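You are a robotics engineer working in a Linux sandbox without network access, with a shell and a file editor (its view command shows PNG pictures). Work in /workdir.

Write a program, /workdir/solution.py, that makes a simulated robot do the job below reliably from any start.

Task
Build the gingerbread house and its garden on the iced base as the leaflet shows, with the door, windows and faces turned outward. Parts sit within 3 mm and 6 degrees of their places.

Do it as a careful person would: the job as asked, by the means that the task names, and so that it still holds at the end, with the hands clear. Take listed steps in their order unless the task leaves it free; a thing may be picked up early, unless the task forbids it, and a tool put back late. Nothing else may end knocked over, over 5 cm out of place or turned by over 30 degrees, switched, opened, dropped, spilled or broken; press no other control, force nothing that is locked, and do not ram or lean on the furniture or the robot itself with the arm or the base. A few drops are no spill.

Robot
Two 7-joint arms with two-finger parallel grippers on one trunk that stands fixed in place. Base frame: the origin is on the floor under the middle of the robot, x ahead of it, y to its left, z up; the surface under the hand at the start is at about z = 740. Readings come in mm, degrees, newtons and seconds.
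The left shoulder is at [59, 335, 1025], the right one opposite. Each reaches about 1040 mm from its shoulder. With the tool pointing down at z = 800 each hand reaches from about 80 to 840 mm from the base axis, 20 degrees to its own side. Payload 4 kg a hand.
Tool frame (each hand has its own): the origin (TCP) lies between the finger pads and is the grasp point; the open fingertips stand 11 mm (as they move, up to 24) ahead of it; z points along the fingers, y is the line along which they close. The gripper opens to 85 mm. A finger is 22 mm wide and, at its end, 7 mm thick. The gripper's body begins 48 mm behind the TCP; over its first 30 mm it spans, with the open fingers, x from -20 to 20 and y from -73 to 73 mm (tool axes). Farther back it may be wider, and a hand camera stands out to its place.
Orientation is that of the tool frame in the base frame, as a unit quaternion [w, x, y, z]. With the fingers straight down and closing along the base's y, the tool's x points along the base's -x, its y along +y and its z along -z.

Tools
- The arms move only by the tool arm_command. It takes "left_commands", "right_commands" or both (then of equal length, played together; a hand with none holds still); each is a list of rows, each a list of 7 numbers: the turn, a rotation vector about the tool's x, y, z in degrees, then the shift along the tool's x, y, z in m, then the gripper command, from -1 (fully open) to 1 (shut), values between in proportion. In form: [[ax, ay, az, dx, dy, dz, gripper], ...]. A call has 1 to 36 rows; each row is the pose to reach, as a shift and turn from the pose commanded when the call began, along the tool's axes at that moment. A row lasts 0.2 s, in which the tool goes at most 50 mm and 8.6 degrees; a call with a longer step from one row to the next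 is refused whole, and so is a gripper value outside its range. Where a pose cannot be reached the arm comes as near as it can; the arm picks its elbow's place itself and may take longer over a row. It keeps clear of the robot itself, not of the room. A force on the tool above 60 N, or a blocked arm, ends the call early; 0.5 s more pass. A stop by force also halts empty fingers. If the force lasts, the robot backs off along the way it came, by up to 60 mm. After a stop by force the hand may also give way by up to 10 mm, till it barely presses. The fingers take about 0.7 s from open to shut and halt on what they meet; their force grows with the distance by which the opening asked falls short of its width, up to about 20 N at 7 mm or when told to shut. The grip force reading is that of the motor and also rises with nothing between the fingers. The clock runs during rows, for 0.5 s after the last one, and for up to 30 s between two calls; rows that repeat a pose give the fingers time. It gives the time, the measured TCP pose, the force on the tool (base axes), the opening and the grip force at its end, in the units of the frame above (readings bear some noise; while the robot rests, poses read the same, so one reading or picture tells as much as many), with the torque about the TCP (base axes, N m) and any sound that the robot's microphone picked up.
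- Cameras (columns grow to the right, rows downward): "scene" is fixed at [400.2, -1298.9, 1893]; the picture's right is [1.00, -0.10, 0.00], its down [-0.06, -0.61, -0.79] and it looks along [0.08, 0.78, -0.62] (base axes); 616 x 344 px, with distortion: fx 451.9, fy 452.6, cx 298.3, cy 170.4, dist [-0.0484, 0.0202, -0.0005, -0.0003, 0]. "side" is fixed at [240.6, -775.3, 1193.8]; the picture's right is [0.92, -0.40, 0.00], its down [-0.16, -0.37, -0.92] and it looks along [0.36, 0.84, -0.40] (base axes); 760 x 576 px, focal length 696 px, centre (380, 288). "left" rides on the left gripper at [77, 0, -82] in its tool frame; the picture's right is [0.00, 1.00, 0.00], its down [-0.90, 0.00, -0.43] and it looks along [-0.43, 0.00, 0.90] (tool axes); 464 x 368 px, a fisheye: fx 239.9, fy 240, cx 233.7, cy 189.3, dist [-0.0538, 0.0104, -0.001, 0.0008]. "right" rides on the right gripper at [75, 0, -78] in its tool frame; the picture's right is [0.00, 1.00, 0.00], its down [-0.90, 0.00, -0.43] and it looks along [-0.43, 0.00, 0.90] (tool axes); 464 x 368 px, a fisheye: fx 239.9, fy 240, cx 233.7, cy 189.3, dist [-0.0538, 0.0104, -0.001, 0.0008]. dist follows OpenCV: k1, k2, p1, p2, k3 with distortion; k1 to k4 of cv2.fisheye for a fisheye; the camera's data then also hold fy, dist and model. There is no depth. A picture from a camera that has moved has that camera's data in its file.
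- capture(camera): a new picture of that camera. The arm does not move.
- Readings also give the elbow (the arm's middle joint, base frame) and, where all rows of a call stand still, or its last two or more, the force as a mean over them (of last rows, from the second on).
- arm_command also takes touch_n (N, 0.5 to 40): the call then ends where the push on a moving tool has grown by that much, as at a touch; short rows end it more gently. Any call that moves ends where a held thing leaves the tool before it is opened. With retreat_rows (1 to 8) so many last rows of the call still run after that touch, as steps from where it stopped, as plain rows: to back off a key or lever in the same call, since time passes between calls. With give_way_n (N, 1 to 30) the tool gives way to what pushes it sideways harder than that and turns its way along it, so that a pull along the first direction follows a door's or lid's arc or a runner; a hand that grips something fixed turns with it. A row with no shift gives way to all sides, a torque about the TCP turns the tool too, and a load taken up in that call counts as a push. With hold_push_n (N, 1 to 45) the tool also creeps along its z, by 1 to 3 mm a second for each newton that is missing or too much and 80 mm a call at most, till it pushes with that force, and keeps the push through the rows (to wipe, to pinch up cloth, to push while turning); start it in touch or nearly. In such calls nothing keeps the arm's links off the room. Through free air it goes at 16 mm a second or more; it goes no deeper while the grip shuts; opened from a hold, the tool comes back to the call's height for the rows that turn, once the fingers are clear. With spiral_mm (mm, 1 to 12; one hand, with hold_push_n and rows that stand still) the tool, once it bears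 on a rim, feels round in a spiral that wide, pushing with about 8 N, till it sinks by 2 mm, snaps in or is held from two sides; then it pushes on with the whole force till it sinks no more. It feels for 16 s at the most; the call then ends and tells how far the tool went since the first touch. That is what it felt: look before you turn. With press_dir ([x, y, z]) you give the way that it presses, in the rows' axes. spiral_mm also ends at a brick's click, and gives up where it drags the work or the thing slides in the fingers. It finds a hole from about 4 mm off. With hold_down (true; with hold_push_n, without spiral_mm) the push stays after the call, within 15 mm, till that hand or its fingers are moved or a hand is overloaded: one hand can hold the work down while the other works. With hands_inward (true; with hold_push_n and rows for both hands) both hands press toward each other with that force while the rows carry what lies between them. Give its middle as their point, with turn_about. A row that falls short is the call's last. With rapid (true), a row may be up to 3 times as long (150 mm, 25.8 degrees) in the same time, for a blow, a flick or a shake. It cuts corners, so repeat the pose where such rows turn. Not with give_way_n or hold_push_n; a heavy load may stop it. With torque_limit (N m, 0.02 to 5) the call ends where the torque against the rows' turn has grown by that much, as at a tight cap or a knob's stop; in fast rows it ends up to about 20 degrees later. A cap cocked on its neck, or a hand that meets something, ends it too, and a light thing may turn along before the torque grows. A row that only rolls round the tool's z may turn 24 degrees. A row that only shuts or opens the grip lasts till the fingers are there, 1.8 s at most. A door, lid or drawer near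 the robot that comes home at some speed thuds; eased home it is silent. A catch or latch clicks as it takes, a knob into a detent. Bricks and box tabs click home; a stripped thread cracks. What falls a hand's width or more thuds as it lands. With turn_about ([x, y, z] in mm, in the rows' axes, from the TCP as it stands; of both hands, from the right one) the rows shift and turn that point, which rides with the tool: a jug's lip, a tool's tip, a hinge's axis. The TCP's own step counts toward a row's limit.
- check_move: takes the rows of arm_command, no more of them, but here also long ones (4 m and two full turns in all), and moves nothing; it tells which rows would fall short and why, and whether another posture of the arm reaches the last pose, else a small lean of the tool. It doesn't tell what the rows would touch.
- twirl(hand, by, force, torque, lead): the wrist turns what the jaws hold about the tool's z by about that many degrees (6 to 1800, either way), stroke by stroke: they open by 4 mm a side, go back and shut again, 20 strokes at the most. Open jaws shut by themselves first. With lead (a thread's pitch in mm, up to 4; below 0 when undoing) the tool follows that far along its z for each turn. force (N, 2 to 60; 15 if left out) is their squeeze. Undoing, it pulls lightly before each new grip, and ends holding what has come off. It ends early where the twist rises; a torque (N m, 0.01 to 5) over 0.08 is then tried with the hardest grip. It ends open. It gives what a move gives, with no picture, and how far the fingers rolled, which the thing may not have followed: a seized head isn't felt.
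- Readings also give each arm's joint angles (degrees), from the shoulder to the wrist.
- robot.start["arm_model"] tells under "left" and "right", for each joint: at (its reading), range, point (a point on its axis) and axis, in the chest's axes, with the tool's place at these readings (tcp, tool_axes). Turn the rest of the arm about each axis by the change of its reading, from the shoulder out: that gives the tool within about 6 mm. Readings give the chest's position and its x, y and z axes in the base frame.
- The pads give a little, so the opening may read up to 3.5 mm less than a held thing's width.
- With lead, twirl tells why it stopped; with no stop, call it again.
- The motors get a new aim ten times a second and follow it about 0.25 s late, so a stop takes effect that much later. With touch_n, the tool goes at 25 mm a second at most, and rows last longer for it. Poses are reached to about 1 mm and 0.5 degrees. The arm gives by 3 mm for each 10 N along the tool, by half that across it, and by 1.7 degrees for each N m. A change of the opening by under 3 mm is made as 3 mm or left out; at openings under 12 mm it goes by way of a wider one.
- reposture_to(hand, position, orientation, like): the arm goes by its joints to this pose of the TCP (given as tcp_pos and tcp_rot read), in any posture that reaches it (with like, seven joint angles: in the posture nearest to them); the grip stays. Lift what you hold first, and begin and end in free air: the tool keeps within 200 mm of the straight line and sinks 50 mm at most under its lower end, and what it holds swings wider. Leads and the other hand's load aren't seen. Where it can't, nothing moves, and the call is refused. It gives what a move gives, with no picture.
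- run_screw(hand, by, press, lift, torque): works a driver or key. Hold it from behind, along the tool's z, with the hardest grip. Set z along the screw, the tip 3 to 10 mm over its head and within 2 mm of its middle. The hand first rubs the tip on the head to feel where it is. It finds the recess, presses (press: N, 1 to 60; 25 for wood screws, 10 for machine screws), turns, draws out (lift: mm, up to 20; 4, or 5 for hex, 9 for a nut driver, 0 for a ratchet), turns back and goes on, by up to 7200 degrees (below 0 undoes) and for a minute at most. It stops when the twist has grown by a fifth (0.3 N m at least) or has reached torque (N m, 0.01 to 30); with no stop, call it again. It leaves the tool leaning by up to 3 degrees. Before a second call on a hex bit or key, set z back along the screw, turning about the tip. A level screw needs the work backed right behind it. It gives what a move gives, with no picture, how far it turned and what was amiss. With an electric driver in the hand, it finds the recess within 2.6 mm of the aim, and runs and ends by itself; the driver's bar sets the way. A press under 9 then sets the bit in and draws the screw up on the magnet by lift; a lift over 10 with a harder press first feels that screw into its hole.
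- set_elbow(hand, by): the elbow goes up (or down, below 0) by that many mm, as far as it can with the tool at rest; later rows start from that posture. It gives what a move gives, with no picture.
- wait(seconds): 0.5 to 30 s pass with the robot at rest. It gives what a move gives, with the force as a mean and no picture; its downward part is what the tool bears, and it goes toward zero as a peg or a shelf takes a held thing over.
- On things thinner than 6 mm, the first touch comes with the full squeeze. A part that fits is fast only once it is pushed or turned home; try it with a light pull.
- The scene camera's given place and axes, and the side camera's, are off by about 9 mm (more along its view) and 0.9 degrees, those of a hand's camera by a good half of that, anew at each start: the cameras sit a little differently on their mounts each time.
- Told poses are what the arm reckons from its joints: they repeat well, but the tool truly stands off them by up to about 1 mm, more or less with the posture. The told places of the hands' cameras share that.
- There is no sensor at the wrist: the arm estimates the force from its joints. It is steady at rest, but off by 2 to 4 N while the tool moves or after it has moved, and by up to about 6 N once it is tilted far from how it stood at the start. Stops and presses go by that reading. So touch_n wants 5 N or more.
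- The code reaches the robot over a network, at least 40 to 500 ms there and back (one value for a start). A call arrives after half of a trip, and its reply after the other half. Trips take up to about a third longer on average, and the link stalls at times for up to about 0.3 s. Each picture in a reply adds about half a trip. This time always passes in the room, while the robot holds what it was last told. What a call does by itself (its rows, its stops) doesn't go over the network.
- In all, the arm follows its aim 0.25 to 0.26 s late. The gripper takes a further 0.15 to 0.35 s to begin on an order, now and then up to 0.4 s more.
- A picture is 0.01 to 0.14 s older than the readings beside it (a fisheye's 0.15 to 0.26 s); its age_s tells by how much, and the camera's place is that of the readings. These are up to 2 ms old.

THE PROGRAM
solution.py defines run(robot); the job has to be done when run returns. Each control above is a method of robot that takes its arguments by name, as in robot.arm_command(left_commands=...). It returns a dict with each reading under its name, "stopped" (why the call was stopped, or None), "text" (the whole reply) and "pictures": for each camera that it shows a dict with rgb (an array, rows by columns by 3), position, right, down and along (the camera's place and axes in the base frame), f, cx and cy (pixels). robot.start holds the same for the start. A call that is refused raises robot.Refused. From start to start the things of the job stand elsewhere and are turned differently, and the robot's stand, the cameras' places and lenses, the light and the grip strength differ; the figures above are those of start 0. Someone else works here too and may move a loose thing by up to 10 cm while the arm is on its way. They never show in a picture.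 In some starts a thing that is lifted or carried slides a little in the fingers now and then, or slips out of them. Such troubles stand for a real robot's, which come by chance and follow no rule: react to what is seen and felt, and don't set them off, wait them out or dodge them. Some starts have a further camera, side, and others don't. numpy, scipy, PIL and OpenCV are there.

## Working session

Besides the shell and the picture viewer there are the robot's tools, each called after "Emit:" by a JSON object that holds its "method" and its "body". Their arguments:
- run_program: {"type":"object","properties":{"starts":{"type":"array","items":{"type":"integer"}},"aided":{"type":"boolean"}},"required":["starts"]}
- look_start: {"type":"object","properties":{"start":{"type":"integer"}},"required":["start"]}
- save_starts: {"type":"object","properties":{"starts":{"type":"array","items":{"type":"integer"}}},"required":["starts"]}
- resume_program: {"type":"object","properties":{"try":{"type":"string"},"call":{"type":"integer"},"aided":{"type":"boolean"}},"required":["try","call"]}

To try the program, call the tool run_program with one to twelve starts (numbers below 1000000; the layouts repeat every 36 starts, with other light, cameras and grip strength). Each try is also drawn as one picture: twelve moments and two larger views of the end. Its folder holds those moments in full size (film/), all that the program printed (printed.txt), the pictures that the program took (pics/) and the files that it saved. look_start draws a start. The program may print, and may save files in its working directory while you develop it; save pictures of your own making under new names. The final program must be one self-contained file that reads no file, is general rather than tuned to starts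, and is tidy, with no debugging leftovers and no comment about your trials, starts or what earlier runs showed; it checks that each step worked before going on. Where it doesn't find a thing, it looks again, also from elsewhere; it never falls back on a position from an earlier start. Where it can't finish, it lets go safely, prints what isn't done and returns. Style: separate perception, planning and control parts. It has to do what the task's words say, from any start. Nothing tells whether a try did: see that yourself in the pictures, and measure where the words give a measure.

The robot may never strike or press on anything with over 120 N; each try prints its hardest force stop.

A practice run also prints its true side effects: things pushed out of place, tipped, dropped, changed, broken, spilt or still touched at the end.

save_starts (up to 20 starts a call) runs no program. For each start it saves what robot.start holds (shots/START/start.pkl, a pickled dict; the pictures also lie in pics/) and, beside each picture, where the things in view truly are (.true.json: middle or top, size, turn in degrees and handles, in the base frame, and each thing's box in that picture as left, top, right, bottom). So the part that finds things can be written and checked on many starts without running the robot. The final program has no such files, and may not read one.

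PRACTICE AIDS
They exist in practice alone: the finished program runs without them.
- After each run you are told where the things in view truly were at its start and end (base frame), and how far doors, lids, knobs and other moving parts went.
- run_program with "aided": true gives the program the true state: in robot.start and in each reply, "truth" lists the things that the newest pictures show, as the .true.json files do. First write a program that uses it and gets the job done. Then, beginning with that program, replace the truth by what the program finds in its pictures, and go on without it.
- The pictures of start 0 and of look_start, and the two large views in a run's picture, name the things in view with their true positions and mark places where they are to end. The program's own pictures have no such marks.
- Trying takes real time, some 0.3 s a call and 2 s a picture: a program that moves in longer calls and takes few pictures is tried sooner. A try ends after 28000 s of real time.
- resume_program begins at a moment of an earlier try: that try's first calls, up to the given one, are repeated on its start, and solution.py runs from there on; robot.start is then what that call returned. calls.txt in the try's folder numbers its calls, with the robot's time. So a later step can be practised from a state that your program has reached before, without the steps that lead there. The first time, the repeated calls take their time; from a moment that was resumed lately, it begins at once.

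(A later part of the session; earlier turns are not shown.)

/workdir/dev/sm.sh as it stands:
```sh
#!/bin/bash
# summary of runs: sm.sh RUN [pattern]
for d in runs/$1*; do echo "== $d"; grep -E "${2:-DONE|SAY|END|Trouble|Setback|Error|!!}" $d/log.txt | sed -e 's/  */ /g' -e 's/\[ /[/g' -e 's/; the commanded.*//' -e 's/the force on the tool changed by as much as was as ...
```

```bash
cd /workdir && cat src/5_control.py && cat dev/hook.py
```

```text
# =====================================================================================
# Control
# =====================================================================================

TOUCH, SQUEEZE = 7.0, 25.0     # N


class Setback(Trouble):
    """A step did not work, but may at another try."""


class Dropped(Setback):
    """A part has left the fingers."""


class Arm:
    """One arm with its gripper and camera. Poses are true ones, that is, corrected by the calibration."""

    def __init__(self, robot, side, readings):
        self.robot, self.side, self.readings = robot, side, readings
        self.sign = 1 if side == "left" else -1
        chest = make_pose(np.transpose(readings["chest axes"]), readings["chest position"])
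        self.calibration = Calibration(readings["arm_model"][side], chest)
        self.aim, self.asked, self.load, self.other = self.told, 85.0, None, None

    def read(self, name):
        return self.readings["%s_%s" % (self.side, name)]

    @property
    def told(self):
        return make_pose(Rotation.from_quat(np.roll(self.read("tcp_rot"), -1)).as_matrix(), self.read("tcp_pos"))

    @property
    def pose(self):
        return self.calibration.bend(self.calibration.joint_axes(self.read("joint angles"))) @ self.told

    @property
    def opening(self):
        return self.read("gripper_width")

    @property
    def hand(self):
        return Thing("hand", hand_model(round(self.opening)), self.pose)

    @property
    def twist(self):
        angle = twist(self.side, self.told)
        return angle + 360 * round((self.sign * self.read("joint angles")[6] - angle) / 360)

    def rows(self, steps):
        return {self.side + "_commands": [[*map(float, step[3:]), *map(float, step[:3] / 1000), 1 - 2 * self.asked / 85]
                                          for step in steps]}

    def send(self, steps, **options):
        """One call with these steps from the pose last commanded. Gives why it was stopped, if it was."""
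        try:
            self.readings.update(self.robot.arm_command(**self.rows(steps), **options))
        except self.robot.Refused as refusal:
            raise Setback("a move was refused: %s" % refusal) from None
        stopped = self.readings["stopped"]
        self.aim = self.told if stopped else self.aim @ from_step(steps[-1])
        if self.load and self.read("finger_force") < (1.0 if "left the tool" in (stopped or "") else 0.4):
            raise Dropped("the %s slipped out of the hand" % self.unload(None).name)
        return stopped

    def unload(self, support):
        part, self.load = self.load, None
        part.put(part.pose, support)
        return part

    def follow(self, poses, stride=42.0, **options):
        """Moves through poses, by at most 'stride' in a row. Gives why it was stopped, if it was."""
        back = self.told @ inverse(self.pose)
        path = even_steps([self.aim] + [back @ pose for pose in poses], stride, 7.8)
        path.append(path[-1])
        while path:
            steps = (to_step(inverse(self.aim) @ pose) for pose in path[:36])
            steps = list(itertools.takewhile(lambda step: norm(step[3:]) < 165, steps))
            path = path[len(steps):]
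            if self.send(steps, **options):
                return self.readings["stopped"]
        # The commanded pose is not told; it is tracked, and drawn toward the measured one.
        miss = to_step(inverse(self.aim) @ self.told)
        self.aim = self.aim @ from_step(miss * (1.0 if norm(miss) > 4 else 0.3))
        return None

    def shift(self, shifts, stride, **options):
        """Moves by shifts from where the tool is. It is not turned, so it keeps its direction exactly."""
        start = make_pose((self.pose @ inverse(self.told) @ self.aim)[:3, :3], self.pose[:3, 3])
        return self.follow([shifted(start, shift) for shift in shifts], stride, **options)

    def surroundings(self, scene):
        """What a route has to know: the openings, the load and the points to keep clear of."""
        cloud = np.r_[scene.cloud(without=[self.load]), apply(self.other.pose, self.other.hand.model.cloud)]
        return (self.opening, self.asked), self.load, cloud

    def go(self, way):
        if stopped := self.follow(way, 28.0 if self.load else 42.0):
            raise Setback("the %s arm was stopped: %s" % (self.side, stopped))

    def travel(self, pose, scene, opening=None):
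        """Goes to a pose on a way that clears the things of the scene."""
        self.asked = self.asked if opening is None else opening
        for _ in range(2):
            self.go(route(self.side, self.pose, self.twist, pose, *self.surroundings(scene)))
            if max(gap(self.pose, pose)) < 3:
                return
        raise Setback("the %s arm falls short" % self.side)

    def carry_off(self, pose, scene):
        """Lifts the load off what it rests on, and takes it to a pose of the hand."""
        rise = self.load.pose[:3, 2] * (TAB_DEPTH + 3)
        planner = low_route if self.load.model in (ROOF, STICK) else route
        way = planner(self.side, shifted(self.pose, rise), self.twist, pose, *self.surroundings(scene))
        self.shift([rise], 6)
        self.go(way)

    def heave(self, shift):
        """Squeezes what lies between this hand and the other, lifts it a little, moves it and sets it down."""
        way = even_steps([frame(*point) for point in (0 * UP, 12 * UP, shift + 12 * UP, shift)], 10, 8)
        way = [np.eye(4)] * 10 + way + way[-1:]
        own, others = ([np.r_[pose[:3, 3] @ arm.aim[:3, :3], 0, 0, 0] for pose in way] for arm in (self, self.other))
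        self.send(own, **self.other.rows(others), hold_push_n=SQUEEZE, hands_inward=True)
        self.aim, self.other.aim = self.told, self.other.told

    def grip(self, opening):
        self.asked = opening
        self.send([np.zeros(6)] * 2)

    def grasp(self, hold):
        """Closes the fingers gently; where they stop short, again from wide open. Tells whether they hold something."""
        for attempt in range(5):
            self.grip(hold.squeezed - 0.07 * attempt)
            if self.read("finger_force") > 1.7 and self.opening > hold.width - 4:
                return True
            self.grip(hold.wide)
        return False

    def look(self):
        picture = self.robot.capture(camera=self.side)["pictures"][self.side]
        fingers = solids_of([self.hand])[:len(finger_boxes(0))]
        return View(picture, self.calibration, self.read("joint angles"), fingers + solids_of([self.other.hand]))


import pickle, sys, traceback, time, os
np.set_printoptions(precision=2, suppress=True, linewidth=200)
_log = open('log.txt', 'a')
def log(*a): _log.write(' '.join(map(str, a)) + '\n'); _log.flush()
class _Robot:
    def __init__(s, r, n=0): s.r = r; s.start = r.start; s.Refused = r.Refused; s.n = n; s.truth = {}; s.npic = 0; s.t = r.start.get('time_s', 0)
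    def __getattr__(s, name):
        f = getattr(s.r, name)
        def call(**kw):
            s.n += 1
            rep = f(**kw)
            s.t = rep.get('time_s', s.t)
            if name == 'capture': s.pic = rep['pictures'][kw['camera']]; s.truth = rep.get('truth', [])
            txt = rep.get('text', '')
            snd = [l for l in txt.split('\n') if 'sound' in l.lower() or 'crash' in l or 'thud' in l]
            if rep.get('stopped') or snd: log('   !! call', s.n, name, rep.get('stopped'), snd)
            if rep.get('stopped'): log('      text:', txt[:700].replace('\n', ' | '))
            return rep
        return call
G = {}
def _state(b):
    return dict(things={t.name: (t.local.copy(), getattr(t.parent, 'name', None) or getattr(t.parent, 'side', None)) for t in b.scene},
                arms={s: (a.calibration.values.copy(), a.calibration.table_colour, a.aim, a.asked, a.load and a.load.name) for s, a in b.arms.items()},
                filled=dict(b.filled), readings={k: v for k, v in b.arms['left'].readings.items() if k not in ('pictures', 'truth')}, n=G['r'].n)
def _restore(b, st):
    for n, (l, p) in st['things'].items():
        b.scene[n].local = l; b.scene[n].parent = b.arms.get(p) or b.scene.things.get(p)
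    for s, (v, c, aim, asked, load) in st['arms'].items():
        a = b.arms[s]; a.calibration.values = v; a.calibration.table_colour = c; a.aim = aim; a.asked = asked; a.load = b.scene.things.get(load)
    b.filled = dict(st['filled'])
def _wrap(cls, name, before=None, after=None):
    f = getattr(cls, name) if isinstance(cls, type) else cls[name]
    def g(*a, **k):
        if before: before(*a, **k)
        r = f(*a, **k)
        if after: after(r, *a, **k)
        return r
    if isinstance(cls, type): setattr(cls, name, g)
    else: cls[name] = g
def _after_look(v, arm):
    r = G['r']; r.npic += 1; v.tag = 'v%03d' % r.n
    pickle.dump((r.pic, arm.side, _state(G['b']), r.truth), open(v.tag + '.pkl', 'wb'))
    log('  look', v.tag, arm.side, 't', r.t)
_wrap(Arm, 'look', after=_after_look)
def _after_fit(f, scene, views, thing, sigma, radii, about=None, start=None, members=None):
    if sys._getframe(2).f_code.co_name in ('measure', 'sight', 'confirm') or (members and sigma is STEADY):
        log('    fit', thing.name, len(views), f.step, '%d/%d' % (f.hits, f.count))
_wrap(Scene, 'fit', after=_after_fit)
def _after_follow(r, arm, poses, stride=42.0, **o):
    e = to_step(inverse(poses[-1]) @ arm.pose)
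    log('  move', G['r'].n, arm.side, poses[-1][:3, 3], 'err', e, 'F', arm.read('ft_force'), 'w', arm.opening, arm.read('finger_force'), 'j', np.round(arm.read('joint angles')).astype(int), 'tw %.0f' % arm.twist, 't', G['r'].t, r or '')
_wrap(Arm, 'follow', after=_after_follow)
_wrap(Arm, 'grip', after=lambda r, arm, w: log('  grip', G['r'].n, arm.side, w, arm.opening, arm.read('finger_force')))
_wrap(globals(), 'calibrate', after=lambda r, views, scene, level: log('  cal', level, np.array(r), scene['base'].pose[:3, 3], round(heading(scene['base'].pose), 2), round(slant(scene['base'].pose), 2), *['\n     %s' % a.calibration.values for a in G['b'].arms.values()]))
_wrap(globals(), 'locate', after=lambda r, scene, views, t: log('  locate', t.name, r, t.pose[:3, 3], round(heading(t.pose), 1), round(slant(t.pose), 1), _true(t) if t.model is ROOF else ''))
_wrap(globals(), 'find_stick', after=lambda r, scene, views: log('  stick', None if r is None else (r[:3, 3], round(heading(r), 1), round(slant(r), 1))))
def _true(part, pose=None):
    tr = G['r'].truth; pose = part.pose if pose is None else pose
    if not tr: return ''
    B = [t for t in tr if 'iced' in t['name']]
    if B: G['bo'] = (np.array(B[0]['centre']) - apply(G['b'].base.pose, BASE.middle)) * (1, 1, 0)
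    c = apply(pose, part.model.middle); t = min(tr, key=lambda t: norm(np.array(t['centre']) - c))
    return 'true %s %s dyaw %.1f tilt %s' % (t['name'][-8:], pose[:3, :3].T @ (np.array(t['centre']) - c - G.get('bo', 0)), (t['yaw'] - heading(pose) + 45) % 90 - 45, t['tilt'])
_wrap(globals(), "measure", after=lambda r, scene, view, part, *a, **k: log('    measured', r, part.name, _true(part)))
_wrap(globals(), 'measure_edge_on', before=lambda scene, view, part, *a: G.update(p0=part.pose), after=lambda r, scene, view, part, *a: log('    slid', to_step(inverse(G['p0']) @ part.pose)[:3], _true(part)))
_wrap(globals(), "measure_stem", before=lambda scene, view, part: G.update(p0=part.pose), after=lambda r, scene, view, part: log("    stem", to_step(inverse(G["p0"]) @ part.pose), _true(part)))
def _before_pick(b, p):
    pickle.dump(_state(b), open('s%03d.pkl' % G['r'].n, 'wb'))
    log('PICK', p.part.name, p.side, 'call', G['r'].n, 'cost %.1f' % p.cost, 'lean', p.lean, 'hold', to_step(p.hold.tool @ FINGERS_DOWN), 'cpu %.0f' % time.process_time())
_wrap(Builder, 'pick', before=_before_pick)
def _after_check(r, b, plan):
    part = plan.pick.part; goal = b.base.pose @ plan.goal
    log('  DONE', plan.place.name, 'est err', to_step(inverse(goal) @ part.pose), _true(part, goal))
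_wrap(Builder, 'put', before=lambda b, plan, parent: (log('PUT', plan.place.name, 'call', G['r'].n)))
_wrap(Builder, 'check', after=_after_check)
def _mark(what):
    def f(b, *a):
        pickle.dump(_state(b), open('s%03d.pkl' % G['r'].n, 'wb')); log(what, 'call', G['r'].n, *[({k: to_step(t @ FINGERS_DOWN).round() for k, t in x.tools.items()}, x.shift.round()) for x in a if isinstance(x, Move)])
    return f
_wrap(Builder, 'move_base', before=_mark('PUSH'))
_wrap(Arm, 'heave', after=lambda r, arm, shift: log('  heaved', G['r'].n, [(a.pose[:3, 3], a.read('ft_force')) for a in (arm, arm.other)]))
_print = print
def print(*a): _print(*a); log('SAY', *a)
def begin(robot, state=None):
    st = pickle.load(open(state, 'rb')) if state else None
    G['r'] = r = _Robot(robot, st['n'] if st else 0)
    if st: r.start = {**st['readings'], **robot.start}
    G['b'] = b = Builder(r)
    if st: _restore(b, st)
    return b
def run(robot):
    t0 = time.time()
    try: main(robot)
    except Exception: log(traceback.format_exc()); _print(traceback.format_exc()[-150:])
    log('END sim', G['r'].t, 'pics', G['r'].npic, 'cpu %.0f' % time.process_time())
    pickle.dump(_state(G['b']), open('end.pkl', 'wb'))
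def old_slots(b):
    b.base.local = b.base.local @ frame(1.4)
    for t in b.scene:
        if t.parent is b.base: t.local = frame(-1.4) @ t.local
    b.filled = {k: (n, frame(-1.4) @ g) for k, (n, g) in b.filled.items()}
    for rack, contents in RACK_CONTENTS.items():
        for n, m, p in contents:
            if m is CANE and b.scene[n].parent is b.scene[rack]: b.scene[n].local = p
def dropping(b, shares, model=None):
    go = Arm.go
    def g(arm, way):
        if arm.load and arm.load.model is (model or ROOF) and shares and len(way) > 8:
            s = shares.pop(0)
            if s:
                go(arm, way[:int(len(way) * s)]); log('DROP at', arm.load.pose[:3, 3], round(slant(arm.load.pose))); arm.grip(34)
        go(arm, way)
    Arm.go = g
def until(b, name):
    k = [i for i, s in enumerate(b.steps) if name in s[0].name][0]; b.steps = b.steps[:k + 1]
```

```bash
cd /workdir && dev/sm.sh 059
```

```text
== runs/059_start109
 DONE door gable est err [0.44 -1.36 -0.31 -0.62 0.14 -0.33] true or gable [0.13 0.27 0.2 ] dyaw -0.1 tilt 0
 DONE window gable est err [-0.5 0.27 -0.13 -0.22 0.09 0.78] true ow gable [-0.03 0.27 0.2 ] dyaw -0.1 tilt 0
 DONE left wall est err [-0.09 2.79 -2.05 0.56 -0.14 -0.16] true ead wall [0.05 0.35 0. ] dyaw -0.1 tilt 0
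 DONE right wall est err [0.23 0.57 -0.63 -0. 0.07 -0.26] true ead wall [0.05 0.19 0. ] dyaw -0.1 tilt 0
 DONE left roof est err [0.49 -0.55 -0.95 0.27 -0.28 -0.11] true ead roof [0.5 -0.92 1.67] dyaw -0.1 tilt 40
 DONE right roof est err [0.6 0.21 -0.21 -0.16 0.73 -0.07] true ead roof [0.08 0.31 1.32] dyaw -0.1 tilt 40
 DONE gingerbread man est err [0.57 -0.51 -0.71 -1.21 0.11 -0.51] true read man [-0.33 0.19 0.51] dyaw -0.1 tilt 0
 DONE snowman est err [0.45 -0.32 -1.72 0.3 -0.16 -0.62] true n cookie [-0.62 -0.41 -0.49] dyaw -0.1 tilt 0
 DONE forked tree est err [0.23 0.31 -0.58 1.19 -0.19 -0.24] true e cookie [-0.5 -0.51 0. ] dyaw -0.1 tilt 0
 DONE peppermint stick est err [-1.76 0.26 -0.26 -0. 0.21 0.1 ] true nt stick [0.96 -0.18 -1.38] dyaw -0.1 tilt 3
 DONE right fence est err [1. 2.42 -1.13 3.64 -0.01 0.24] true ad fence [-0.04 0.73 0.51] dyaw -0.1 tilt 0
 DONE left fence est err [0.6 0.19 0.08 -1.03 0.27 0.08] true ad fence [0.03 -1.09 0.5 ] dyaw -0.1 tilt 0
 DONE pointed tree est err [0.5 1.06 -1.28 1.25 -0.01 1.08] true e cookie [0.51 -0.5 0. ] dyaw -0.1 tilt 0
 DONE left cane est err [0.1 0.09 -0.05 -1.16 3.96 -1.04] true ndy cane [2.08 0.45 -1.2 ] dyaw -1.1 tilt 5
 DONE right cane est err [0.16 -0.07 -0.03 0.98 5.52 0.86] true ndy cane [1.73 -0.26 -1.2 ] dyaw -0.1 tilt 5
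END sim 860.7 pics 84 cpu 146
== runs/059_start117
 DONE door gable est err [-0.1 1.01 -1.36 -0.55 -0.23 0.07] true or gable [0.33 -0.29 0.2 ] dyaw -0.3 tilt 0
 DONE window gable est err [1.18 1.33 -0.42 0.43 -0.68 0.71] true ow gable [-0.27 0.05 0.21] dyaw -0.3 tilt 0
 DONE right wall est err [1.12 2.34 -1.33 0.53 -0.16 -0.62] true ead wall [0.17 0.21 0.01] dyaw -0.3 tilt 0
 DONE left wall est err [-0.3 0.07 -0.06 0.02 0.24 -0.27] true ead wall [-0.11 -0.46 0.01] dyaw -0.3 tilt 0
 DONE right roof est err [0.32 -0.36 -1.47 0.05 0.48 -0.16] true ead roof [0.33 -1.1 1.53] dyaw -0.3 tilt 40
 DONE left roof est err [0.51 0.47 -0.11 -0.04 0.52 0.02] true ead roof [0.35 0.52 1.54] dyaw -0.4 tilt 40
 DONE gingerbread man est err [-0.25 0.29 -0.91 -3.04 0.18 -0.44] true read man [-0.2 1. 0.5] dyaw -0.3 tilt 3
 DONE snowman est err [-0.1 0.05 -0.25 -0.8 -0.7 -3.04] true n cookie [-0.19 -0.34 -0.5 ] dyaw -0.3 tilt 0
 DONE forked tree est err [-0.65 0.29 -0.26 -0.69 -0.1 1.38] true e cookie [-0.2 -0.91 0.01] dyaw -0.3 tilt 0
 DONE peppermint stick est err [0.43 -0.81 -0.29 0. 0.19 0.64] true nt stick [4.13 -0.47 -1.37] dyaw -0.3 tilt 4
 DONE right fence est err [0.12 -0.17 -0.97 -0.58 -0.1 0.3 ] true ad fence [0.18 -0.25 0.5 ] dyaw 0.7 tilt 0
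 DONE left fence est err [0.1 0.55 -0.9 -0.26 0.5 -0.37] true ad fence [0.83 -0.11 0.5 ] dyaw -0.3 tilt 0
 DONE pointed tree est err [0.73 -0.76 -0.64 -1.5 0.37 1.73] true e cookie [0.36 -0.43 0.01] dyaw -0.3 tilt 0
 DONE left cane est err [0. 0.04 -0.03 -0.72 3.83 -1.24] true ndy cane [1.92 -0.36 -1.21] dyaw 0.7 tilt 5
 DONE right cane est err [0.14 0.05 -0.02 -0.1 4.87 0.02] true ndy cane [2.11 0.3 -1.21] dyaw -0.3 tilt 5
END sim 887.6 pics 90 cpu 206
== runs/059_start120
 DONE door gable est err [0.45 -0.97 -1.68 -0.36 0.19 0.16] true or gable [0.65 0.86 0.2 ] dyaw -0.2 tilt 0
 DONE window gable est err [0.19 -0.42 -0.89 0.38 0.19 0.19] true ow gable [-0.01 -0.71 0.2 ] dyaw -0.2 tilt 0
 DONE left wall est err [-0.31 0.84 -1.93 0.66 -0.14 0.18] true ead wall [-1.32 -0.72 -0. ] dyaw -0.2 tilt 0
 DONE right wall est err [0.46 1.83 -1.79 0.33 -0.39 -0.12] true ead wall [1.11 -0.26 0. ] dyaw -0.2 tilt 0
 DONE left roof est err [0.84 -0.52 -0.45 -0.27 0.39 -0. ] true ead roof [0.66 -0.47 1.8 ] dyaw -0.1 tilt 40
 DONE right roof est err [-0.04 -0.05 -0.72 0.24 0.5 0.2 ] true ead roof [0.41 0.97 1.59] dyaw -0.2 tilt 40
 DONE gingerbread man est err [0.12 -0.52 -0.44 -0.74 0.41 1.47] true read man [0.1 0.81 0.51] dyaw -0.2 tilt 0
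 DONE snowman est err [0.15 -1.07 -0.28 0.12 -0.5 -0.06] true n cookie [-0.24 -0.02 -0.49] dyaw -0.2 tilt 0
 DONE forked tree est err [-0.05 1.32 -0.23 1.53 0.08 0.25] true e cookie [0.04 0.82 0. ] dyaw -0.2 tilt 0
SAY Setback: the left arm falls short.
SAY Setback: the left arm falls short.
SAY Setback: the left arm falls short.
SAY Setback: the left arm falls short.
SAY Setback: the left arm falls short.
SAY Setback: the left arm falls short.
SAY Stopped: the left arm falls short. Not done: peppermint stick, right fence, left fence, pointed tree, right cane, left cane.
END sim 886.3 pics 100 cpu 222
== runs/059_start121
SAY Setback: the peppermint stick has moved.
 DONE door gable est err [-0.68 1.21 -0.13 0.62 0.2 0.01] true or gable [-0.73 -0.54 0.21] dyaw 0.0 tilt 0
 DONE window gable est err [0.18 -0.72 -0.18 -0.46 -0.18 -0.04] true ow gable [0.5 0.52 0.2 ] dyaw 0.0 tilt 0
 DONE right wall est err [-0.13 2.72 -0.6 0.95 -0. -0.42] true ead wall [-0.67 1.61 0. ] dyaw 0.0 tilt 0
 DONE left wall est err [0.32 0.31 -0.37 -0.87 0.22 -0.23] true ead wall [0.42 -0.63 0. ] dyaw 0.0 tilt 0
 DONE right roof est err [0.34 0.1 -1.56 -0.04 0.22 -0.14] true ead roof [-0.26 -0.66 1.03] dyaw 0.0 tilt 40
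 DONE left roof est err [1.24 0.08 0.22 -0.08 0.64 -0.05] true ead roof [0.69 0.4 1.82] dyaw 0.0 tilt 40
 DONE gingerbread man est err [0.06 -0.12 -1.26 -0.66 -0.08 -1.39] true read man [-0.71 -0.31 0.51] dyaw 0.0 tilt 0
 DONE snowman est err [0.15 -0.95 -1.93 0.28 -0.05 -1.74] true n cookie [-0.36 -0.15 -0.49] dyaw 0.0 tilt 0
 DONE forked tree est err [0.6 -0.96 -0.63 -1.07 -0.38 0.77] true e cookie [-0.01 0.17 0. ] dyaw 0.2 tilt 0
 DONE peppermint stick est err [-0.01 -0.71 -0.22 0. 0.02 0.55] true nt stick [-1.45 -0.68 -1.38] dyaw 0.1 tilt 16
 DONE right fence est err [0.69 2.27 -1.5 4.46 -0.18 -0.13] true ad fence [-0.27 -1.04 0.52] dyaw 0.1 tilt 0
 DONE left fence est err [-0.09 1.62 -0.16 2.8 0.3 0.28] true ad fence [0.69 -0.98 0.51] dyaw 0.1 tilt 0
 DONE pointed tree est err [0.97 0.62 -1.33 -0.97 0.27 -0.09] true e cookie [0.92 0.92 0. ] dyaw 0.1 tilt 0
 DONE left cane est err [-0. 0.14 -0.05 -3.04 3.58 -1.25] true ndy cane [2.22 1.31 -1.2 ] dyaw 0.1 tilt 5
 DONE right cane est err [0.14 0.02 -0.04 -0.62 5.72 0.95] true ndy cane [1.88 -0.03 -1.2 ] dyaw 0.8 tilt 5
END sim 894.8 pics 88 cpu 261
== runs/059_start122
 DONE door gable est err [-0.49 -1.05 -0.88 -0.09 0.04 0.04] true or gable [-0.6 -0.72 0.21] dyaw -0.4 tilt 0
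 DONE window gable est err [0.17 -0.64 0.69 -0.51 0.39 0.78] true ow gable [1.06 0.59 0.21] dyaw -0.4 tilt 0
 !! call 88 arm_command stopped in row 35 (left hand): touch
 DONE right wall est err [0.47 0.93 -1.34 0.42 -0.03 0.5 ] true ead wall [0.42 -0.37 0. ] dyaw 0.6 tilt 0
 DONE left wall est err [-0.96 1.08 -0.28 -0.16 0.25 0.57] true ead wall [0.04 0.24 0.01] dyaw -0.4 tilt 0
 DONE left roof est err [-0.32 -0.07 -1.46 -0.38 0.17 0.07] true ead roof [0.13 1.18 1.37] dyaw -0.4 tilt 40
SAY Setback: the hand missed the first roof.
SAY Setback: the first roof was not in its place.
 DONE right roof est err [0.74 -0.05 -0.73 0.14 -0.06 -0. ] true ead roof [0.39 -0.43 1.57] dyaw -0.4 tilt 40
 DONE gingerbread man est err [-0.44 0.15 -1.06 -0.73 -0.16 -0.48] true read man [-0.11 -0.56 0.5 ] dyaw -0.4 tilt 0
 DONE snowman est err [0.19 -1.72 -1.68 0.45 -0.18 0.33] true n cookie [-0.06 -0.62 -0.51] dyaw 0.6 tilt 0
 DONE forked tree est err [0.7 -1.17 -1.43 -3.86 -0.62 -0.27] true e cookie [-0.72 -0.62 -0.01] dyaw -0.4 tilt 0
 DONE peppermint stick est err [-1.5 0.88 -0.22 0. 0.12 0.26] true nt stick [0.23 -0.26 -1.37] dyaw -0.4 tilt 14
 DONE right fence est err [-0.14 -0.53 -1.63 -1.13 -0.65 0.64] true ad fence [-0.17 0.36 0.49] dyaw 0.6 tilt 0
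 DONE left fence est err [-0.28 2.58 -1.85 3.58 0.04 0.2 ] true ad fence [0.3 -1.34 0.51] dyaw -0.4 tilt 0
 DONE pointed tree est err [1.4 0.26 -2.26 -0.66 0.29 -0.24] true e cookie [0.22 -0.42 -0.01] dyaw -0.4 tilt 0
 DONE left cane est err [-0.05 -0. -0.03 1.05 5.35 -0.12] true ndy cane [2.01 -0.37 -1.2 ] dyaw 0.6 tilt 5
 DONE right cane est err [-0.19 -0.06 -0.04 0.02 4.06 0.18] true ndy cane [1.98 -0.6 -1.21] dyaw -1.4 tilt 5
END sim 825.5 pics 77 cpu 153
== runs/059_start123
 DONE door gable est err [0.66 -0.61 -0.93 0.43 -0.07 0.07] true or gable [-0.05 -0.07 0.21] dyaw 0.2 tilt 0
 DONE window gable est err [-0.14 1.37 -0.99 0.59 0.08 -0.31] true ow gable [0.49 -0.18 0.21] dyaw 0.2 tilt 0
 DONE left wall est err [-1.36 0.83 -2.15 0.71 -0.34 -0.32] true ead wall [-1.36 -0.79 0.01] dyaw 0.2 tilt 0
 DONE right wall est err [0.02 0.6 -1.81 0.28 -0.07 -0.22] true ead wall [0.74 -0.39 0.01] dyaw 0.2 tilt 0
 DONE left roof est err [0.15 -0.77 -1.03 0.03 0.46 -0.13] true ead roof [0.09 -0.23 1.34] dyaw 0.2 tilt 40
 DONE right roof est err [0.36 -0.73 0.09 -0.07 0.57 -0.01] true ead roof [0.45 -0.19 1.63] dyaw 0.3 tilt 40
 DONE gingerbread man est err [0.42 -1.03 -0.74 -1.46 0.01 -0.52] true read man [-0.6 0.27 0.5 ] dyaw 0.2 tilt 0
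 DONE snowman est err [0.79 -0.51 -1.04 -0.48 -0.2 -1.8 ] true n cookie [-0.06 0.06 -0.5 ] dyaw 0.2 tilt 0
 DONE forked tree est err [0.31 1.04 -0.98 -0.03 -0.27 -0.67] true e cookie [-0.48 0.27 -0. ] dyaw 0.2 tilt 0
 DONE peppermint stick est err [-1.98 0.04 -0.18 0. -0.04 0.15] true nt stick [-0.02 0.24 -1.37] dyaw 0.2 tilt 11
 DONE right fence est err [-0.18 1.44 -1.11 2.32 -0.24 0.3 ] true ad fence [-0.74 0.79 0.5 ] dyaw 0.2 tilt 0
 DONE left fence est err [-0.05 1.67 -0.95 4.24 0.06 0.24] true ad fence [-0.26 -0.12 0.51] dyaw 0.2 tilt 0
 DONE pointed tree est err [0.32 -0.98 -1.5 -1.07 -0.36 1.07] true e cookie [0.34 1.48 -0. ] dyaw 0.2 tilt 0
 DONE left cane est err [0.25 0.07 -0.07 -1.59 5. -3.14] true ndy cane [2.99 -1.49 -1.2 ] dyaw -5.8 tilt 5
 DONE right cane est err [-0.32 -0.17 -0.07 3.87 1.54 -1.07] true ndy cane [0.4 -0.96 -1.2 ] dyaw -6.8 tilt 1
END sim 748.6 pics 75 cpu 165
== runs/059_start124
SAY Setback: the peppermint stick has moved.
 DONE door gable est err [0.7 -0.34 -0.54 0.18 -0.05 -0.61] true or gable [0.85 0.59 0.2 ] dyaw 0.3 tilt 0
 DONE window gable est err [-0.15 1.4 -0.22 0.96 -0. -0.56] true ow gable [0.29 -0.2 0.2 ] dyaw 0.3 tilt 0
 DONE left wall est err [0.97 1.82 -1.5 0.69 -0.31 -0. ] true ead wall [-0.46 0.15 0.01] dyaw 0.3 tilt 0
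 DONE right wall est err [0.63 0.76 -1.51 -0.24 -0.05 -0.37] true ead wall [1.28 -0.72 -0. ] dyaw 0.3 tilt 0
 DONE left roof est err [0.27 0.33 -1.36 0.11 0.2 -0.1 ] true ead roof [0.12 -0.14 1.35] dyaw 0.3 tilt 40
 DONE right roof est err [0.82 0.17 0.22 -0.08 0.43 0.01] true ead roof [0.56 0.65 1.71] dyaw 0.3 tilt 40
 DONE gingerbread man est err [0.23 -0.41 -0.5 -1.63 -0.06 -0.02] true read man [0.16 0.36 0.5 ] dyaw 0.3 tilt 0
 DONE snowman est err [0.12 -0.42 -2. 0.34 -0.24 -2.8 ] true n cookie [0.47 0.38 -0.51] dyaw 0.3 tilt 0
 DONE forked tree est err [0.5 1.09 -0.74 1.51 0.05 -1. ] true e cookie [0.85 0.76 -0.01] dyaw 0.3 tilt 0
 DONE peppermint stick est err [1.74 -0.48 -0.17 0. 0. 0.24] true nt stick [0.24 -0.76 -1.38] dyaw 0.3 tilt 78
 DONE right fence est err [0.73 2.22 -1.13 0.68 0. -0.13] true ad fence [0.38 0.45 0.5 ] dyaw 0.3 tilt 0
 DONE left fence est err [0.49 1.69 -0.54 3.36 0.23 0.19] true ad fence [1.03 0.45 0.51] dyaw -0.7 tilt 0
 DONE pointed tree est err [1.12 -0.44 -1.25 -1. 0.01 1.04] true e cookie [2.03 -0.22 -0.01] dyaw 0.3 tilt 0
 DONE left cane est err [0.15 0.04 -0.04 -0.12 4.48 -1.2 ] true ndy cane [1.62 -1.25 -1.2 ] dyaw -0.7 tilt 5
 DONE right cane est err [-0.02 -0.08 -0.03 0.73 5.12 0.67] true ndy cane [3.03 -0. -1.2 ] dyaw 1.3 tilt 5
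END sim 810.3 pics 76 cpu 162
== runs/059_start125
 !! call 103 arm_command stopped in row 10 (left hand): touch
 !! call 137 arm_command stopped in row 10 (left hand): touch
 !! call 244 arm_command stopped in row 6 (right hand): the arm was blocked (forearm on the other arm)
SAY Stopped: the stick cannot be got from under the base. Not done: door gable, window gable, right wall, left wall, right roof, left roof, 
END sim 1262.5 pics 168 cpu 356
== runs/059_start126
SAY Setback: the peppermint stick was not in its place.
SAY Setback: the peppermint stick was not in its place.
SAY Setback: the peppermint stick was not in its place.
SAY Setback: the peppermint stick was not in its place.
SAY Setback: the peppermint stick was not in its place.
SAY Stopped: the peppermint stick was not in its place. Not done: door gable, window gable, right wall, left wall, right roof, left roof, gi
END sim 167.7 pics 27 cpu 73
== runs/059_start127
 DONE door gable est err [0.43 0.08 -0.06 0.06 -0.4 0.78] true or gable [-0.08 0.71 0.21] dyaw 0.1 tilt 0
 !! call 66 arm_command stopped in row 6 (left hand): touch
 DONE window gable est err [0.3 0.98 -0.47 0.55 0.15 0.34] true ow gable [0.92 0.26 0.21] dyaw 0.1 tilt 0
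 DONE left wall est err [-0.3 1.24 -1.94 0.89 -0.16 -0.3 ] true ead wall [-0.42 -0.36 0.01] dyaw 0.1 tilt 0
 DONE right wall est err [-0.21 1.1 -1.14 -0.07 0.29 -0.31] true ead wall [0.03 0.64 0.01] dyaw 0.1 tilt 0
 DONE right roof est err [-0.24 -0. -1.38 -0.74 0.1 -0.05] true ead roof [0.47 0.03 1.66] dyaw 0.1 tilt 40
 DONE left roof est err [0.25 0.81 -0.31 0.05 1.1 0.15] true ead roof [0.51 -0.14 1.68] dyaw 0.1 tilt 40
 DONE gingerbread man est err [-0.48 -0.62 -0.24 -1.76 0.08 -0.98] true read man [-0.15 0.3 0.51] dyaw 0.1 tilt 0
 DONE snowman est err [0.47 -1.11 -1.71 -0.33 0.02 -1.23] true n cookie [-0.23 1.23 -0.49] dyaw 0.2 tilt 0
 DONE forked tree est err [-1.18 1.36 -0.64 1.26 -0.12 -0.1 ] true e cookie [-1.03 1.67 0.01] dyaw 0.2 tilt 0
 DONE peppermint stick est err [-1.72 -0.74 -0.12 0. -0.2 0.42] true nt stick [-2.54 0.08 -1.37] dyaw 0.2 tilt 6
 DONE right fence est err [-0.23 1.91 -0.44 2.56 -0.03 -0.32] true ad fence [0.64 2.07 0.51] dyaw 0.2 tilt 0
 !! call 259 arm_command stopped in row 7 (right hand): touch
 !! call 265 arm_command stopped in row 5 (right hand): touch
 !! call 271 arm_command stopped in row 5 (right hand): touch
 !! call 277 arm_command stopped in row 5 (right hand): touch
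 !! call 283 arm_command stopped in row 4 (right hand): touch
 !! call 289 arm_command stopped in row 5 (right hand): touch
 !! call 295 arm_command stopped in row 6 (right hand): touch
 !! call 301 arm_command stopped in row 5 (right hand): touch
 !! call 307 arm_command stopped in row 5 (right hand): touch
 !! call 313 arm_command stopped in row 5 (right hand): touch
 !! call 319 arm_command stopped in row 5 (right hand): touch
SAY Stopped: the second fence had to be laid aside. Not done: left fence, pointed tree, right cane, left cane.
END sim 681.8 pics 86 cpu 177
== runs/059_start128
 DONE door gable est err [0.01 1.55 -0.55 0.52 -0.13 0.11] true or gable [-0.02 -0.13 0.21] dyaw -0.6 tilt 0
 DONE window gable est err [-0.27 -1.61 0.67 -0.64 -0.12 -0.36] true ow gable [-0.61 -0.14 0.21] dyaw -0.8 tilt 0
 DONE right wall est err [-0.19 1.12 -1.69 0.5 0.09 -0.43] true ead wall [-0.23 -1.17 0.01] dyaw -0.5 tilt 0
 DONE left wall est err [-0.73 2.23 -2.19 0.21 0.09 -0.15] true ead wall [0.1 0.99 0.02] dyaw 0.5 tilt 0
 DONE right roof est err [0.7 0.95 -0.28 -0.28 -0.03 0.1 ] true ead roof [0.34 -0.11 1.54] dyaw 0.5 tilt 40
 DONE left roof est err [-0.59 0.34 -0.85 -0.18 0.28 0.14] true ead roof [0.2 0.11 1.43] dyaw 0.5 tilt 40
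 DONE gingerbread man est err [0.33 -0.27 -0.73 -1.48 0.41 0.81] true read man [0.7 0.38 0.5 ] dyaw 0.5 tilt 0
 DONE snowman est err [0.14 -1.32 -0.44 -1. -0.39 0.21] true n cookie [0.03 -0.49 -0.5 ] dyaw -0.5 tilt 0
 DONE forked tree est err [-0.13 0.44 0.37 -1.17 -0.34 0.95] true e cookie [-0.76 -0.28 -0. ] dyaw 0.5 tilt 0
SAY Setback: the hand missed the peppermint stick.
SAY Setback: the peppermint stick was not in its place.
 DONE peppermint stick est err [-1.02 -1. -0.24 -0. 0.06 0.07] true nt stick [-0.11 -0.09 -1.37] dyaw 0.5 tilt 95
 DONE right fence est err [0.06 1.46 -0.87 2.89 -0.56 0.28] true ad fence [-0.47 -0.75 0.49] dyaw 0.5 tilt 0
 DONE left fence est err [0.94 1.78 -0.55 4. -0.06 -0.18] true ad fence [0.14 -0.58 0.51] dyaw -0.5 tilt 0
 DONE pointed tree est err [-0.45 -0.96 -1.01 -1.53 0.41 0.87] true e cookie [-0.28 0.76 -0. ] dyaw -0.5 tilt 0
 DONE left cane est err [-0.11 0.04 -0.04 -2.33 3.6 -1.41] true ndy cane [1.77 0.87 -1.2 ] dyaw 0.5 tilt 5
 DONE right cane est err [-0.13 -0.05 -0.06 1.2 5.18 1.14] true ndy cane [2.81 -0.1 -1.21] dyaw -0.5 tilt 5
END sim 1048.0 pics 116 cpu 240
== runs/059_start129
 DONE door gable est err [0.21 -0.96 -0.84 -0.11 -0.14 0.65] true or gable [0.32 -0.06 0.21] dyaw 0.2 tilt 0
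 DONE window gable est err [-0.12 1.11 -0.74 0.76 0.1 -0.09] true ow gable [-0.43 0.56 0.21] dyaw 0.2 tilt 0
 DONE left wall est err [-0.28 2.7 -1.39 1.23 -0.21 -0.31] true ead wall [-0.19 1.17 0.01] dyaw 0.2 tilt 0
 DONE right wall est err [1.07 0.89 -2.01 0.19 -0.11 -0.35] true ead wall [1.08 -0.77 0.01] dyaw 0.2 tilt 0
 DONE left roof est err [0.29 -0.23 -1.33 -0.1 -0.51 -0.09] true ead roof [0.07 -0.19 1.31] dyaw 0.2 tilt 40
 DONE right roof est err [0.5 0.38 -0.85 -0.3 0.69 -0.07] true ead roof [0.72 0.18 1.86] dyaw 0.2 tilt 40
 DONE gingerbread man est err [0.49 -0.84 -1.18 -1.56 -0.09 -0.37] true read man [-0.15 -0.42 0.51] dyaw 0.2 tilt 0
 DONE snowman est err [0.56 -0.6 -2.7 0.05 -0.16 -1.96] true n cookie [0. 0.15 -0.5 ] dyaw 0.2 tilt 0
 DONE forked tree est err [0.97 1.62 -0.66 1.57 -0.31 0. ] true e cookie [0.68 0.53 0. ] dyaw 0.2 tilt 0
 DONE peppermint stick est err [-1.88 -0.34 -0.2 -0. 0.13 0.28] true nt stick [-4.89 -0.91 -1.37] dyaw 0.2 tilt 5
 DONE right fence est err [0.25 1.39 -1.36 1.84 -0.41 -0.18] true ad fence [-0.83 -0.37 0.5 ] dyaw 0.2 tilt 0
 DONE left fence est err [0.89 2.15 -1.52 3.12 0.4 0.68] true ad fence [1.04 -0.61 0.51] dyaw 0.2 tilt 0
 DONE pointed tree est err [-1.13 1.25 -2.71 -0.39 0.38 -0.62] true e cookie [-0.53 0.68 0. ] dyaw 0.2 tilt 0
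 DONE left cane est err [-0.01 0.08 -0.05 -0.76 4.33 -0.44] true ndy cane [2.12 -0.74 -1.2 ] dyaw -0.8 tilt 5
 DONE right cane est err [0.08 -0.12 -0.04 2.1 3.92 1.28] true ndy cane [1.44 -1.19 -1.2 ] dyaw -0.8 tilt 3
END sim 791.7 pics 75 cpu 156
```

```bash
cd /workdir && sed -n 1,290p src/3_perception.py
```

```text
# =====================================================================================
# Perception
# =====================================================================================

WORK_AREA = ((200.0, 960.0), (-660.0, 660.0))

# How far a thing may be from where it is thought to be, along and about its axes
FLAT = (6, 6, 0.02, 0.01, 0.01, 1.5)
STEADY = (0.12, 0.12, 0.01, 0.01, 0.01, 0.03)
IN_RACK = (0.2, 0.1, 0.1, 4, 0.1, 0.1)
IN_SLOT = (0.7, 0.7, 0.2, 4, 0.2, 0.6)
IN_HOLE = (0.5, 0.5, 0.2, 2.5, 2.5, 2)
IN_HAND = (4, 1.5, 4, 0.5, 4, 0.5)
SIDEWAYS = (0.01, 2, 0.01, 0.4, 0.01, 0.3)
UPWARD = (0.3, 0.3, 8, 0.1, 0.1, 0.1)
LET_GO = (2, 2, 2, 3, 2, 2)

# A picture tells little about how far off a round rod is
ROD_IN_HAND = {CANE: (4, 1, 0.3, 0.01, 0.01, 2), STICK: (0.5, 1, 0.3, 0.01, 1, 0.5)}
ROD_LET_GO = {CANE: IN_HOLE, STICK: (0.5, 2, 0.5, 0.01, 1, 2)}

# How a cookie may slide between the fingers: when it is carried, and when it misses its slot
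SLIPS = list(itertools.product(np.arange(-8, 8.1, 0.5), [0], (-8, -4, 0, 2)))
RISES = [(0, 0, z) for z in range(13)]

# How things look from above: size, colours, colours beside them, headings to try, further turns that look alike
FOOTPRINTS = {BASE: (BASE_SIZE, WHITE, GREY | TAN, range(0, 180, 5), (0, 180)),
              RACK: (RACK_SIZE, TAN, PALE, range(0, 180, 5), (0, 90, 180, 270)),
              ROOF: (ROOF_SIZE, BROWN | RED, GREY, range(0, 180, 5), (0, 180)),
              LEAFLET: (LEAFLET_FOOT, WHITE, GREY, range(-120, -55, 5), (0,))}


def in_work_area(point):
    return all(low < value < high for value, (low, high) in zip(point, WORK_AREA))


def classify(rgb, table_colour):
    """The colour class of every pixel, judged against the colour of the table."""
    level = np.log((rgb + 3) / (table_colour + 3))
    warm, yellow, light = level[..., 0] - level[..., 1], level[..., 1] - level[..., 2], level[..., 1]
    rules = [((warm < -0.18) & (yellow > 0.1), GREEN),
             ((warm > 0.13) & (yellow < 0.4 * warm) & (level[..., 0] > -1.0), RED),
             ((warm > 0.37) | ((warm > 0.27) & (light < -0.9)), BROWN),
             (light < -0.85, DARK),
             ((warm > 0.13) & (yellow > 0.2), TAN),
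             (light > 0.22, WHITE)]
    return np.select(*zip(*rules), GREY).astype(np.uint8)


class Calibration:
    """How one arm's joints and its camera stand off from what the robot tells."""

    SIGMA = np.r_[5.0, 5.0, 9.0, [0.6] * 3, [0.1] * 7]

    def __init__(self, arm_model, chest):
        self.model, self.chest = arm_model, chest
        self.values = np.zeros(13)
        self.table_colour = None

    def joint_axes(self, angles):
        """A point on each joint's axis and its direction, in the base frame."""
        pose, points, axes = self.chest, [], []
        for point, axis, at, angle in zip(self.model["point"], self.model["axis"], self.model["at"], angles):
            points.append(apply(pose, point))
            axes.append(pose[:3, :3] @ unit(axis))
            pose = turned(pose, axes[-1] * (angle - at), points[-1])
        return np.array(points), np.array(axes)

    def bend(self, joints):
        """The motion that takes a told pose of the hand to the true one."""
        points, axes = joints
        turns = self.values[6:, None] * axes
        return from_step(np.r_[np.cross(points, np.radians(turns)).sum(0), turns.sum(0)])


class View:
    """One picture of a hand's camera, with the solids of the hands that may stand in it."""

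    def __init__(self, picture, calibration, angles, hands):
        self.calibration, self.joints = calibration, calibration.joint_axes(angles)
        axes = Rotation.from_matrix(np.array([picture[k] for k in ("right", "down", "along")]).T)
        self.told = make_pose(axes.as_matrix(), picture["position"])
        self.focal = np.array([picture["f"], picture.get("fy", picture["f"])])
        self.centre = np.array([picture["cx"], picture["cy"]])
        self.distortion = np.array(picture["dist"][:4], float)
        self.rgb, self.hands = np.asarray(picture["rgb"], np.float32), hands
        self.update()
        if calibration.table_colour is None:
            calibration.table_colour = self.table_colour()
        self.labels = classify(cv2.GaussianBlur(self.rgb, (3, 3), 0.6), calibration.table_colour)

    def update(self, correction=np.eye(4)):
        """Takes up the arm's newest calibration."""
        self.pose = correction @ self.calibration.bend(self.joints) @ self.told @ from_step(self.calibration.values[:6])
        self.eye = self.pose[:3, 3]

    def project(self, points):
        local = (points - self.eye) @ self.pose[:3, :3]
        radius = np.hypot(local[..., 0], local[..., 1]) + 1e-9
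        angle = np.arctan2(radius, local[..., 2])
        bent = angle * np.polyval(np.r_[self.distortion[::-1], 1], angle ** 2)
        return local[..., :2] * (bent / radius)[..., None] * self.focal + self.centre

    def rays(self, pixels):
        flat = (pixels - self.centre) / self.focal
        bent = angle = norm(flat, axis=-1, keepdims=True) + 1e-9
        for _ in range(6):
            angle = bent / np.polyval(np.r_[self.distortion[::-1], 1], angle ** 2)
        return np.concatenate([flat / bent * np.sin(angle), np.cos(angle)], -1) @ self.pose[:3, :3].T

    def at_height(self, pixels, z):
        rays = self.rays(pixels)
        return self.eye + rays * ((z - self.eye[2]) / rays[..., 2])[..., None]

    def shows(self, pixels, margin=5):
        size = np.array(self.rgb.shape[1::-1])
        inside = (pixels > margin).all(-1) & (pixels < size - 1 - margin).all(-1)
        return inside & (norm(pixels - self.centre, axis=-1) < self.focal[0] * 0.98 - margin)

    def sample(self, image, pixels, mode=cv2.INTER_NEAREST):
        pixels = np.clip(pixels, -1e3, 1e4).astype(np.float32)
        return cv2.remap(image, pixels[..., 0], pixels[..., 1], mode)

    def labels_at(self, points):
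        """The colour class in which a grid of points appears; 0 outside the picture."""
        pixels = self.project(points)
        return self.sample(self.labels, pixels) * self.shows(pixels)

    def table_colour(self):
        """The usual colour of what has the commonest tint, without the dark fingers and the white icing."""
        pixels = self.project(plan_grid(((280, 700), (-450, 450)), 8, TABLE_Z))
        colours = self.sample(self.rgb, pixels)[self.shows(pixels)]
        colours = colours[colours[:, 1] > 0.55 * np.median(colours[:, 1])]
        tints = np.log((colours + 3) / (colours[:, 1:2] + 3))
        colours = colours[norm(tints - np.median(tints, axis=0), axis=1) < 0.1]
        return np.median(colours[colours[:, 1] <= np.percentile(colours[:, 1], 70)], axis=0)

    def first_hits(self, things, rays):
        return first_hits(solids_of(things) + self.hands, self.eye, rays)

    def visible(self, features, things):
        """Those of the features that this picture should show clearly."""
        point, tangent, _, first, second = features.vectors.transpose(1, 0, 2)
        sight = unit(self.eye - point)
        facing = np.where(features.codes[:, 0] == OUTLINE, dot(first, sight) * dot(second, sight) < 0, dot(first, sight) > 0.3)
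        keep = facing & (np.abs(dot(tangent, sight)) < 0.97) & self.shows(self.project(point))
        features, sight = features[keep], sight[keep]
        point, tangent, outward, first, _ = features.vectors.transpose(1, 0, 2)
        outline = features.codes[:, 0] == OUTLINE
        across = unit(np.cross(tangent, sight))
        across *= np.sign(dot(across, outward))[:, None]
        features.vectors[outline, 2] = across[outline]
        pixel_size = norm(self.eye - point, axis=1, keepdims=True) / self.focal[0]
        probes = point + np.where(outline[:, None], 2.5 * pixel_size * across, 0.5 * first)
        entry, behind = self.first_hits(things, probes - self.eye)
        return features[(entry > 0.998) & ~(outline & (np.where(behind, behind, GREY) & ~features.codes[:, 2] > 0))]

    def match(self, features, radius):
        """Looks across each feature for its change of colour.

        Gives which were found, how many pixels off, and how that offset grows with a shift and a
        turn (about the origin of the base frame) of the feature.
        """
        point, tangent, outward = features.vectors.transpose(1, 0, 2)[:3]
        pixel = self.project(point)
        slopes = np.stack([self.project(point + 0.1 * axis) - pixel for axis in np.eye(3)], -1) / 0.1
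        normal = unit(np.einsum("nij,nj->ni", slopes, tangent))[:, ::-1] * [1, -1]
        normal *= np.sign(dot(normal, np.einsum("nij,nj->ni", slopes, outward)))[:, None]
        gradient = np.einsum("ni,nij->nj", normal, slopes)
        offsets = np.arange(-radius - 5, radius + 5.1, 0.5)
        line = pixel[:, None] + normal[:, None] * offsets[:, None]
        colours, labels = self.sample(self.rgb, line, cv2.INTER_LINEAR), self.sample(self.labels, line)
        near = np.exp(-(offsets[10:-10] / radius) ** 2)
        found, offset = find_edges(colours, labels, features.codes, near)
        lines = features.codes[:, 0] == LINE
        found[lines], offset[lines] = find_lines(colours[lines], labels[lines], features.codes[lines], near)
        return found, offset / 2 + offsets[0], np.c_[gradient, np.radians(np.cross(point, gradient))]


def window(profiles, shift):
    """The searched part of profiles that have ten spare samples at each end, moved by some samples."""
    return profiles[:, 10 + shift:profiles.shape[1] - 10 + shift]


def around(profiles, best, reach):
    return profiles[np.arange(len(best))[:, None], best[:, None] + np.arange(-reach, reach + 1)]


def find_edges(colours, labels, codes, weight):
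    """In each profile, the step from the inside colours to the outside colours, to a fraction of a sample."""
    inside, outside = labels & codes[:, 1:2] > 0, labels & codes[:, 2:3] > 0
    fits = (sum(window(inside, -k) * 1 for k in range(2, 7)) >= 2) & (sum(window(outside, k) * 1 for k in range(2, 7)) >= 3)
    strength = fits * norm(window(colours, 2) - window(colours, -2), axis=2) * weight
    best = strength.argmax(1) + 10
    part = around(colours, best, 5)
    start, step = part[:, :2].mean(1), part[:, -2:].mean(1) - part[:, :2].mean(1)
    share = np.clip(dot(part - start[:, None], step[:, None]) / (dot(step, step)[:, None] + 1), 0, 1)
    return (strength.max(1) > 4) & (norm(step, axis=1) > 15), best + 5.5 - share.sum(1)


def find_lines(colours, labels, codes, weight):
    """In each profile, the middle of a light line on the outside colours."""
    blue, outside = colours[..., 2], labels & codes[:, 2:3] > 0
    fits = np.all([sum(window(outside, s * k) * 1 for k in range(5, 11)) >= 2 for s in (-1, 1)], axis=0)
    strength = fits * (window(blue, 0) - np.maximum(window(blue, -8), window(blue, 8))) * weight
    best = strength.argmax(1) + 10
    part = around(blue, best, 8)
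    part = np.maximum(part - (part.max(1) + part.min(1))[:, None] / 2, 0) + 1e-6
    return strength.max(1) > 10, best + part @ np.arange(-8, 9) / part.sum(1)


def plan_grid(area, spacing, z):
    x, y = np.meshgrid(*(np.arange(a, b, spacing) for a, b in area), indexing="ij")
    return np.stack([x, y, np.full(x.shape, z)], -1).astype(float)


def twist_map(pose):
    """Turns a step in the axes of a pose into a shift and a turn about the base frame's origin."""
    rotation, result = pose[:3, :3], np.zeros((6, 6))
    result[:3, :3] = result[3:, 3:] = rotation
    result[:3, 3:] = np.radians(np.cross(pose[:3, 3], rotation.T).T)
    return result


def solve_robustly(rows, offsets, sigma, so_far, scale):
    """The step that best explains the offsets, outliers aside, for unknowns with a known spread."""
    rows, known = rows * sigma, so_far / np.maximum(sigma, 1e-9)
    step, weight = np.zeros(len(sigma)), np.ones(len(offsets))
    for width in (4 * scale, 2 * scale, scale, scale):
        weight = 1.5 / (1 + ((offsets - rows @ step) / width) ** 2)
        step = np.linalg.solve((rows.T * weight) @ rows + np.eye(len(sigma)), (rows.T * weight) @ offsets - known)
    return step * sigma


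class Fit:
    """The motion that brings a model onto a picture, and the share of its features that then agree."""

    def __init__(self, change=np.eye(4), step=np.zeros(6), hits=0, count=0):
        self.change, self.step, self.hits, self.count = change, step, hits, count
        self.score = hits / max(count, 20)


class Scene:
    """What is known of the things on the table."""

    def __init__(self):
        self.things = {}

    def __getitem__(self, name):
        return self.things[name]

    def __iter__(self):
        return iter(self.things.values())

    def add(self, thing):
        self.things[thing.name] = thing
        return thing

    def copy(self):
        scene = Scene()
        for thing in self:
            scene.add(Thing(thing.name, thing.model, thing.pose)).put(thing.pose, scene.things.get(getattr(thing.parent, "name", None)))
        return scene

    def family(self, thing):
        return [thing] + [other for other in self if other.parent is thing]

    def cloud(self, without=()):
        return np.vstack([np.zeros((0, 3))] + [apply(t.pose, t.model.cloud) for t in self if t not in without])

    def fit(self, views, thing, sigma, radii, about=None, start=np.eye(4), members=None):
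        """Fits a thing with all that stands on it, without changing it.

        sigma is the expected error along and about the axes of the pose 'about'; radii are the
        search widths in pixels; start is a motion to try first.
        """
        local, sigma = thing.local, np.array(sigma, float)
        about = start @ (thing.pose if about is None else about)
        members = members or self.family(thing)
        things = list(dict.fromkeys(list(self) + members))
        total, change, seen = np.zeros(6), start, None
        for k, radius in enumerate(list(radii) + [2]):
            if seen is None or k == len(radii) - 1:
                thing.correct(change)
                features = sum((t.model.features.moved(t.pose) for t in members), Features())
                seen = [(view, view.visible(features, things).moved(inverse(change))) for view in views]
                seen = [(view, chosen) for view, chosen in seen if len(chosen)]
                thing.local = local
                if not seen:
                    return Fit()
```

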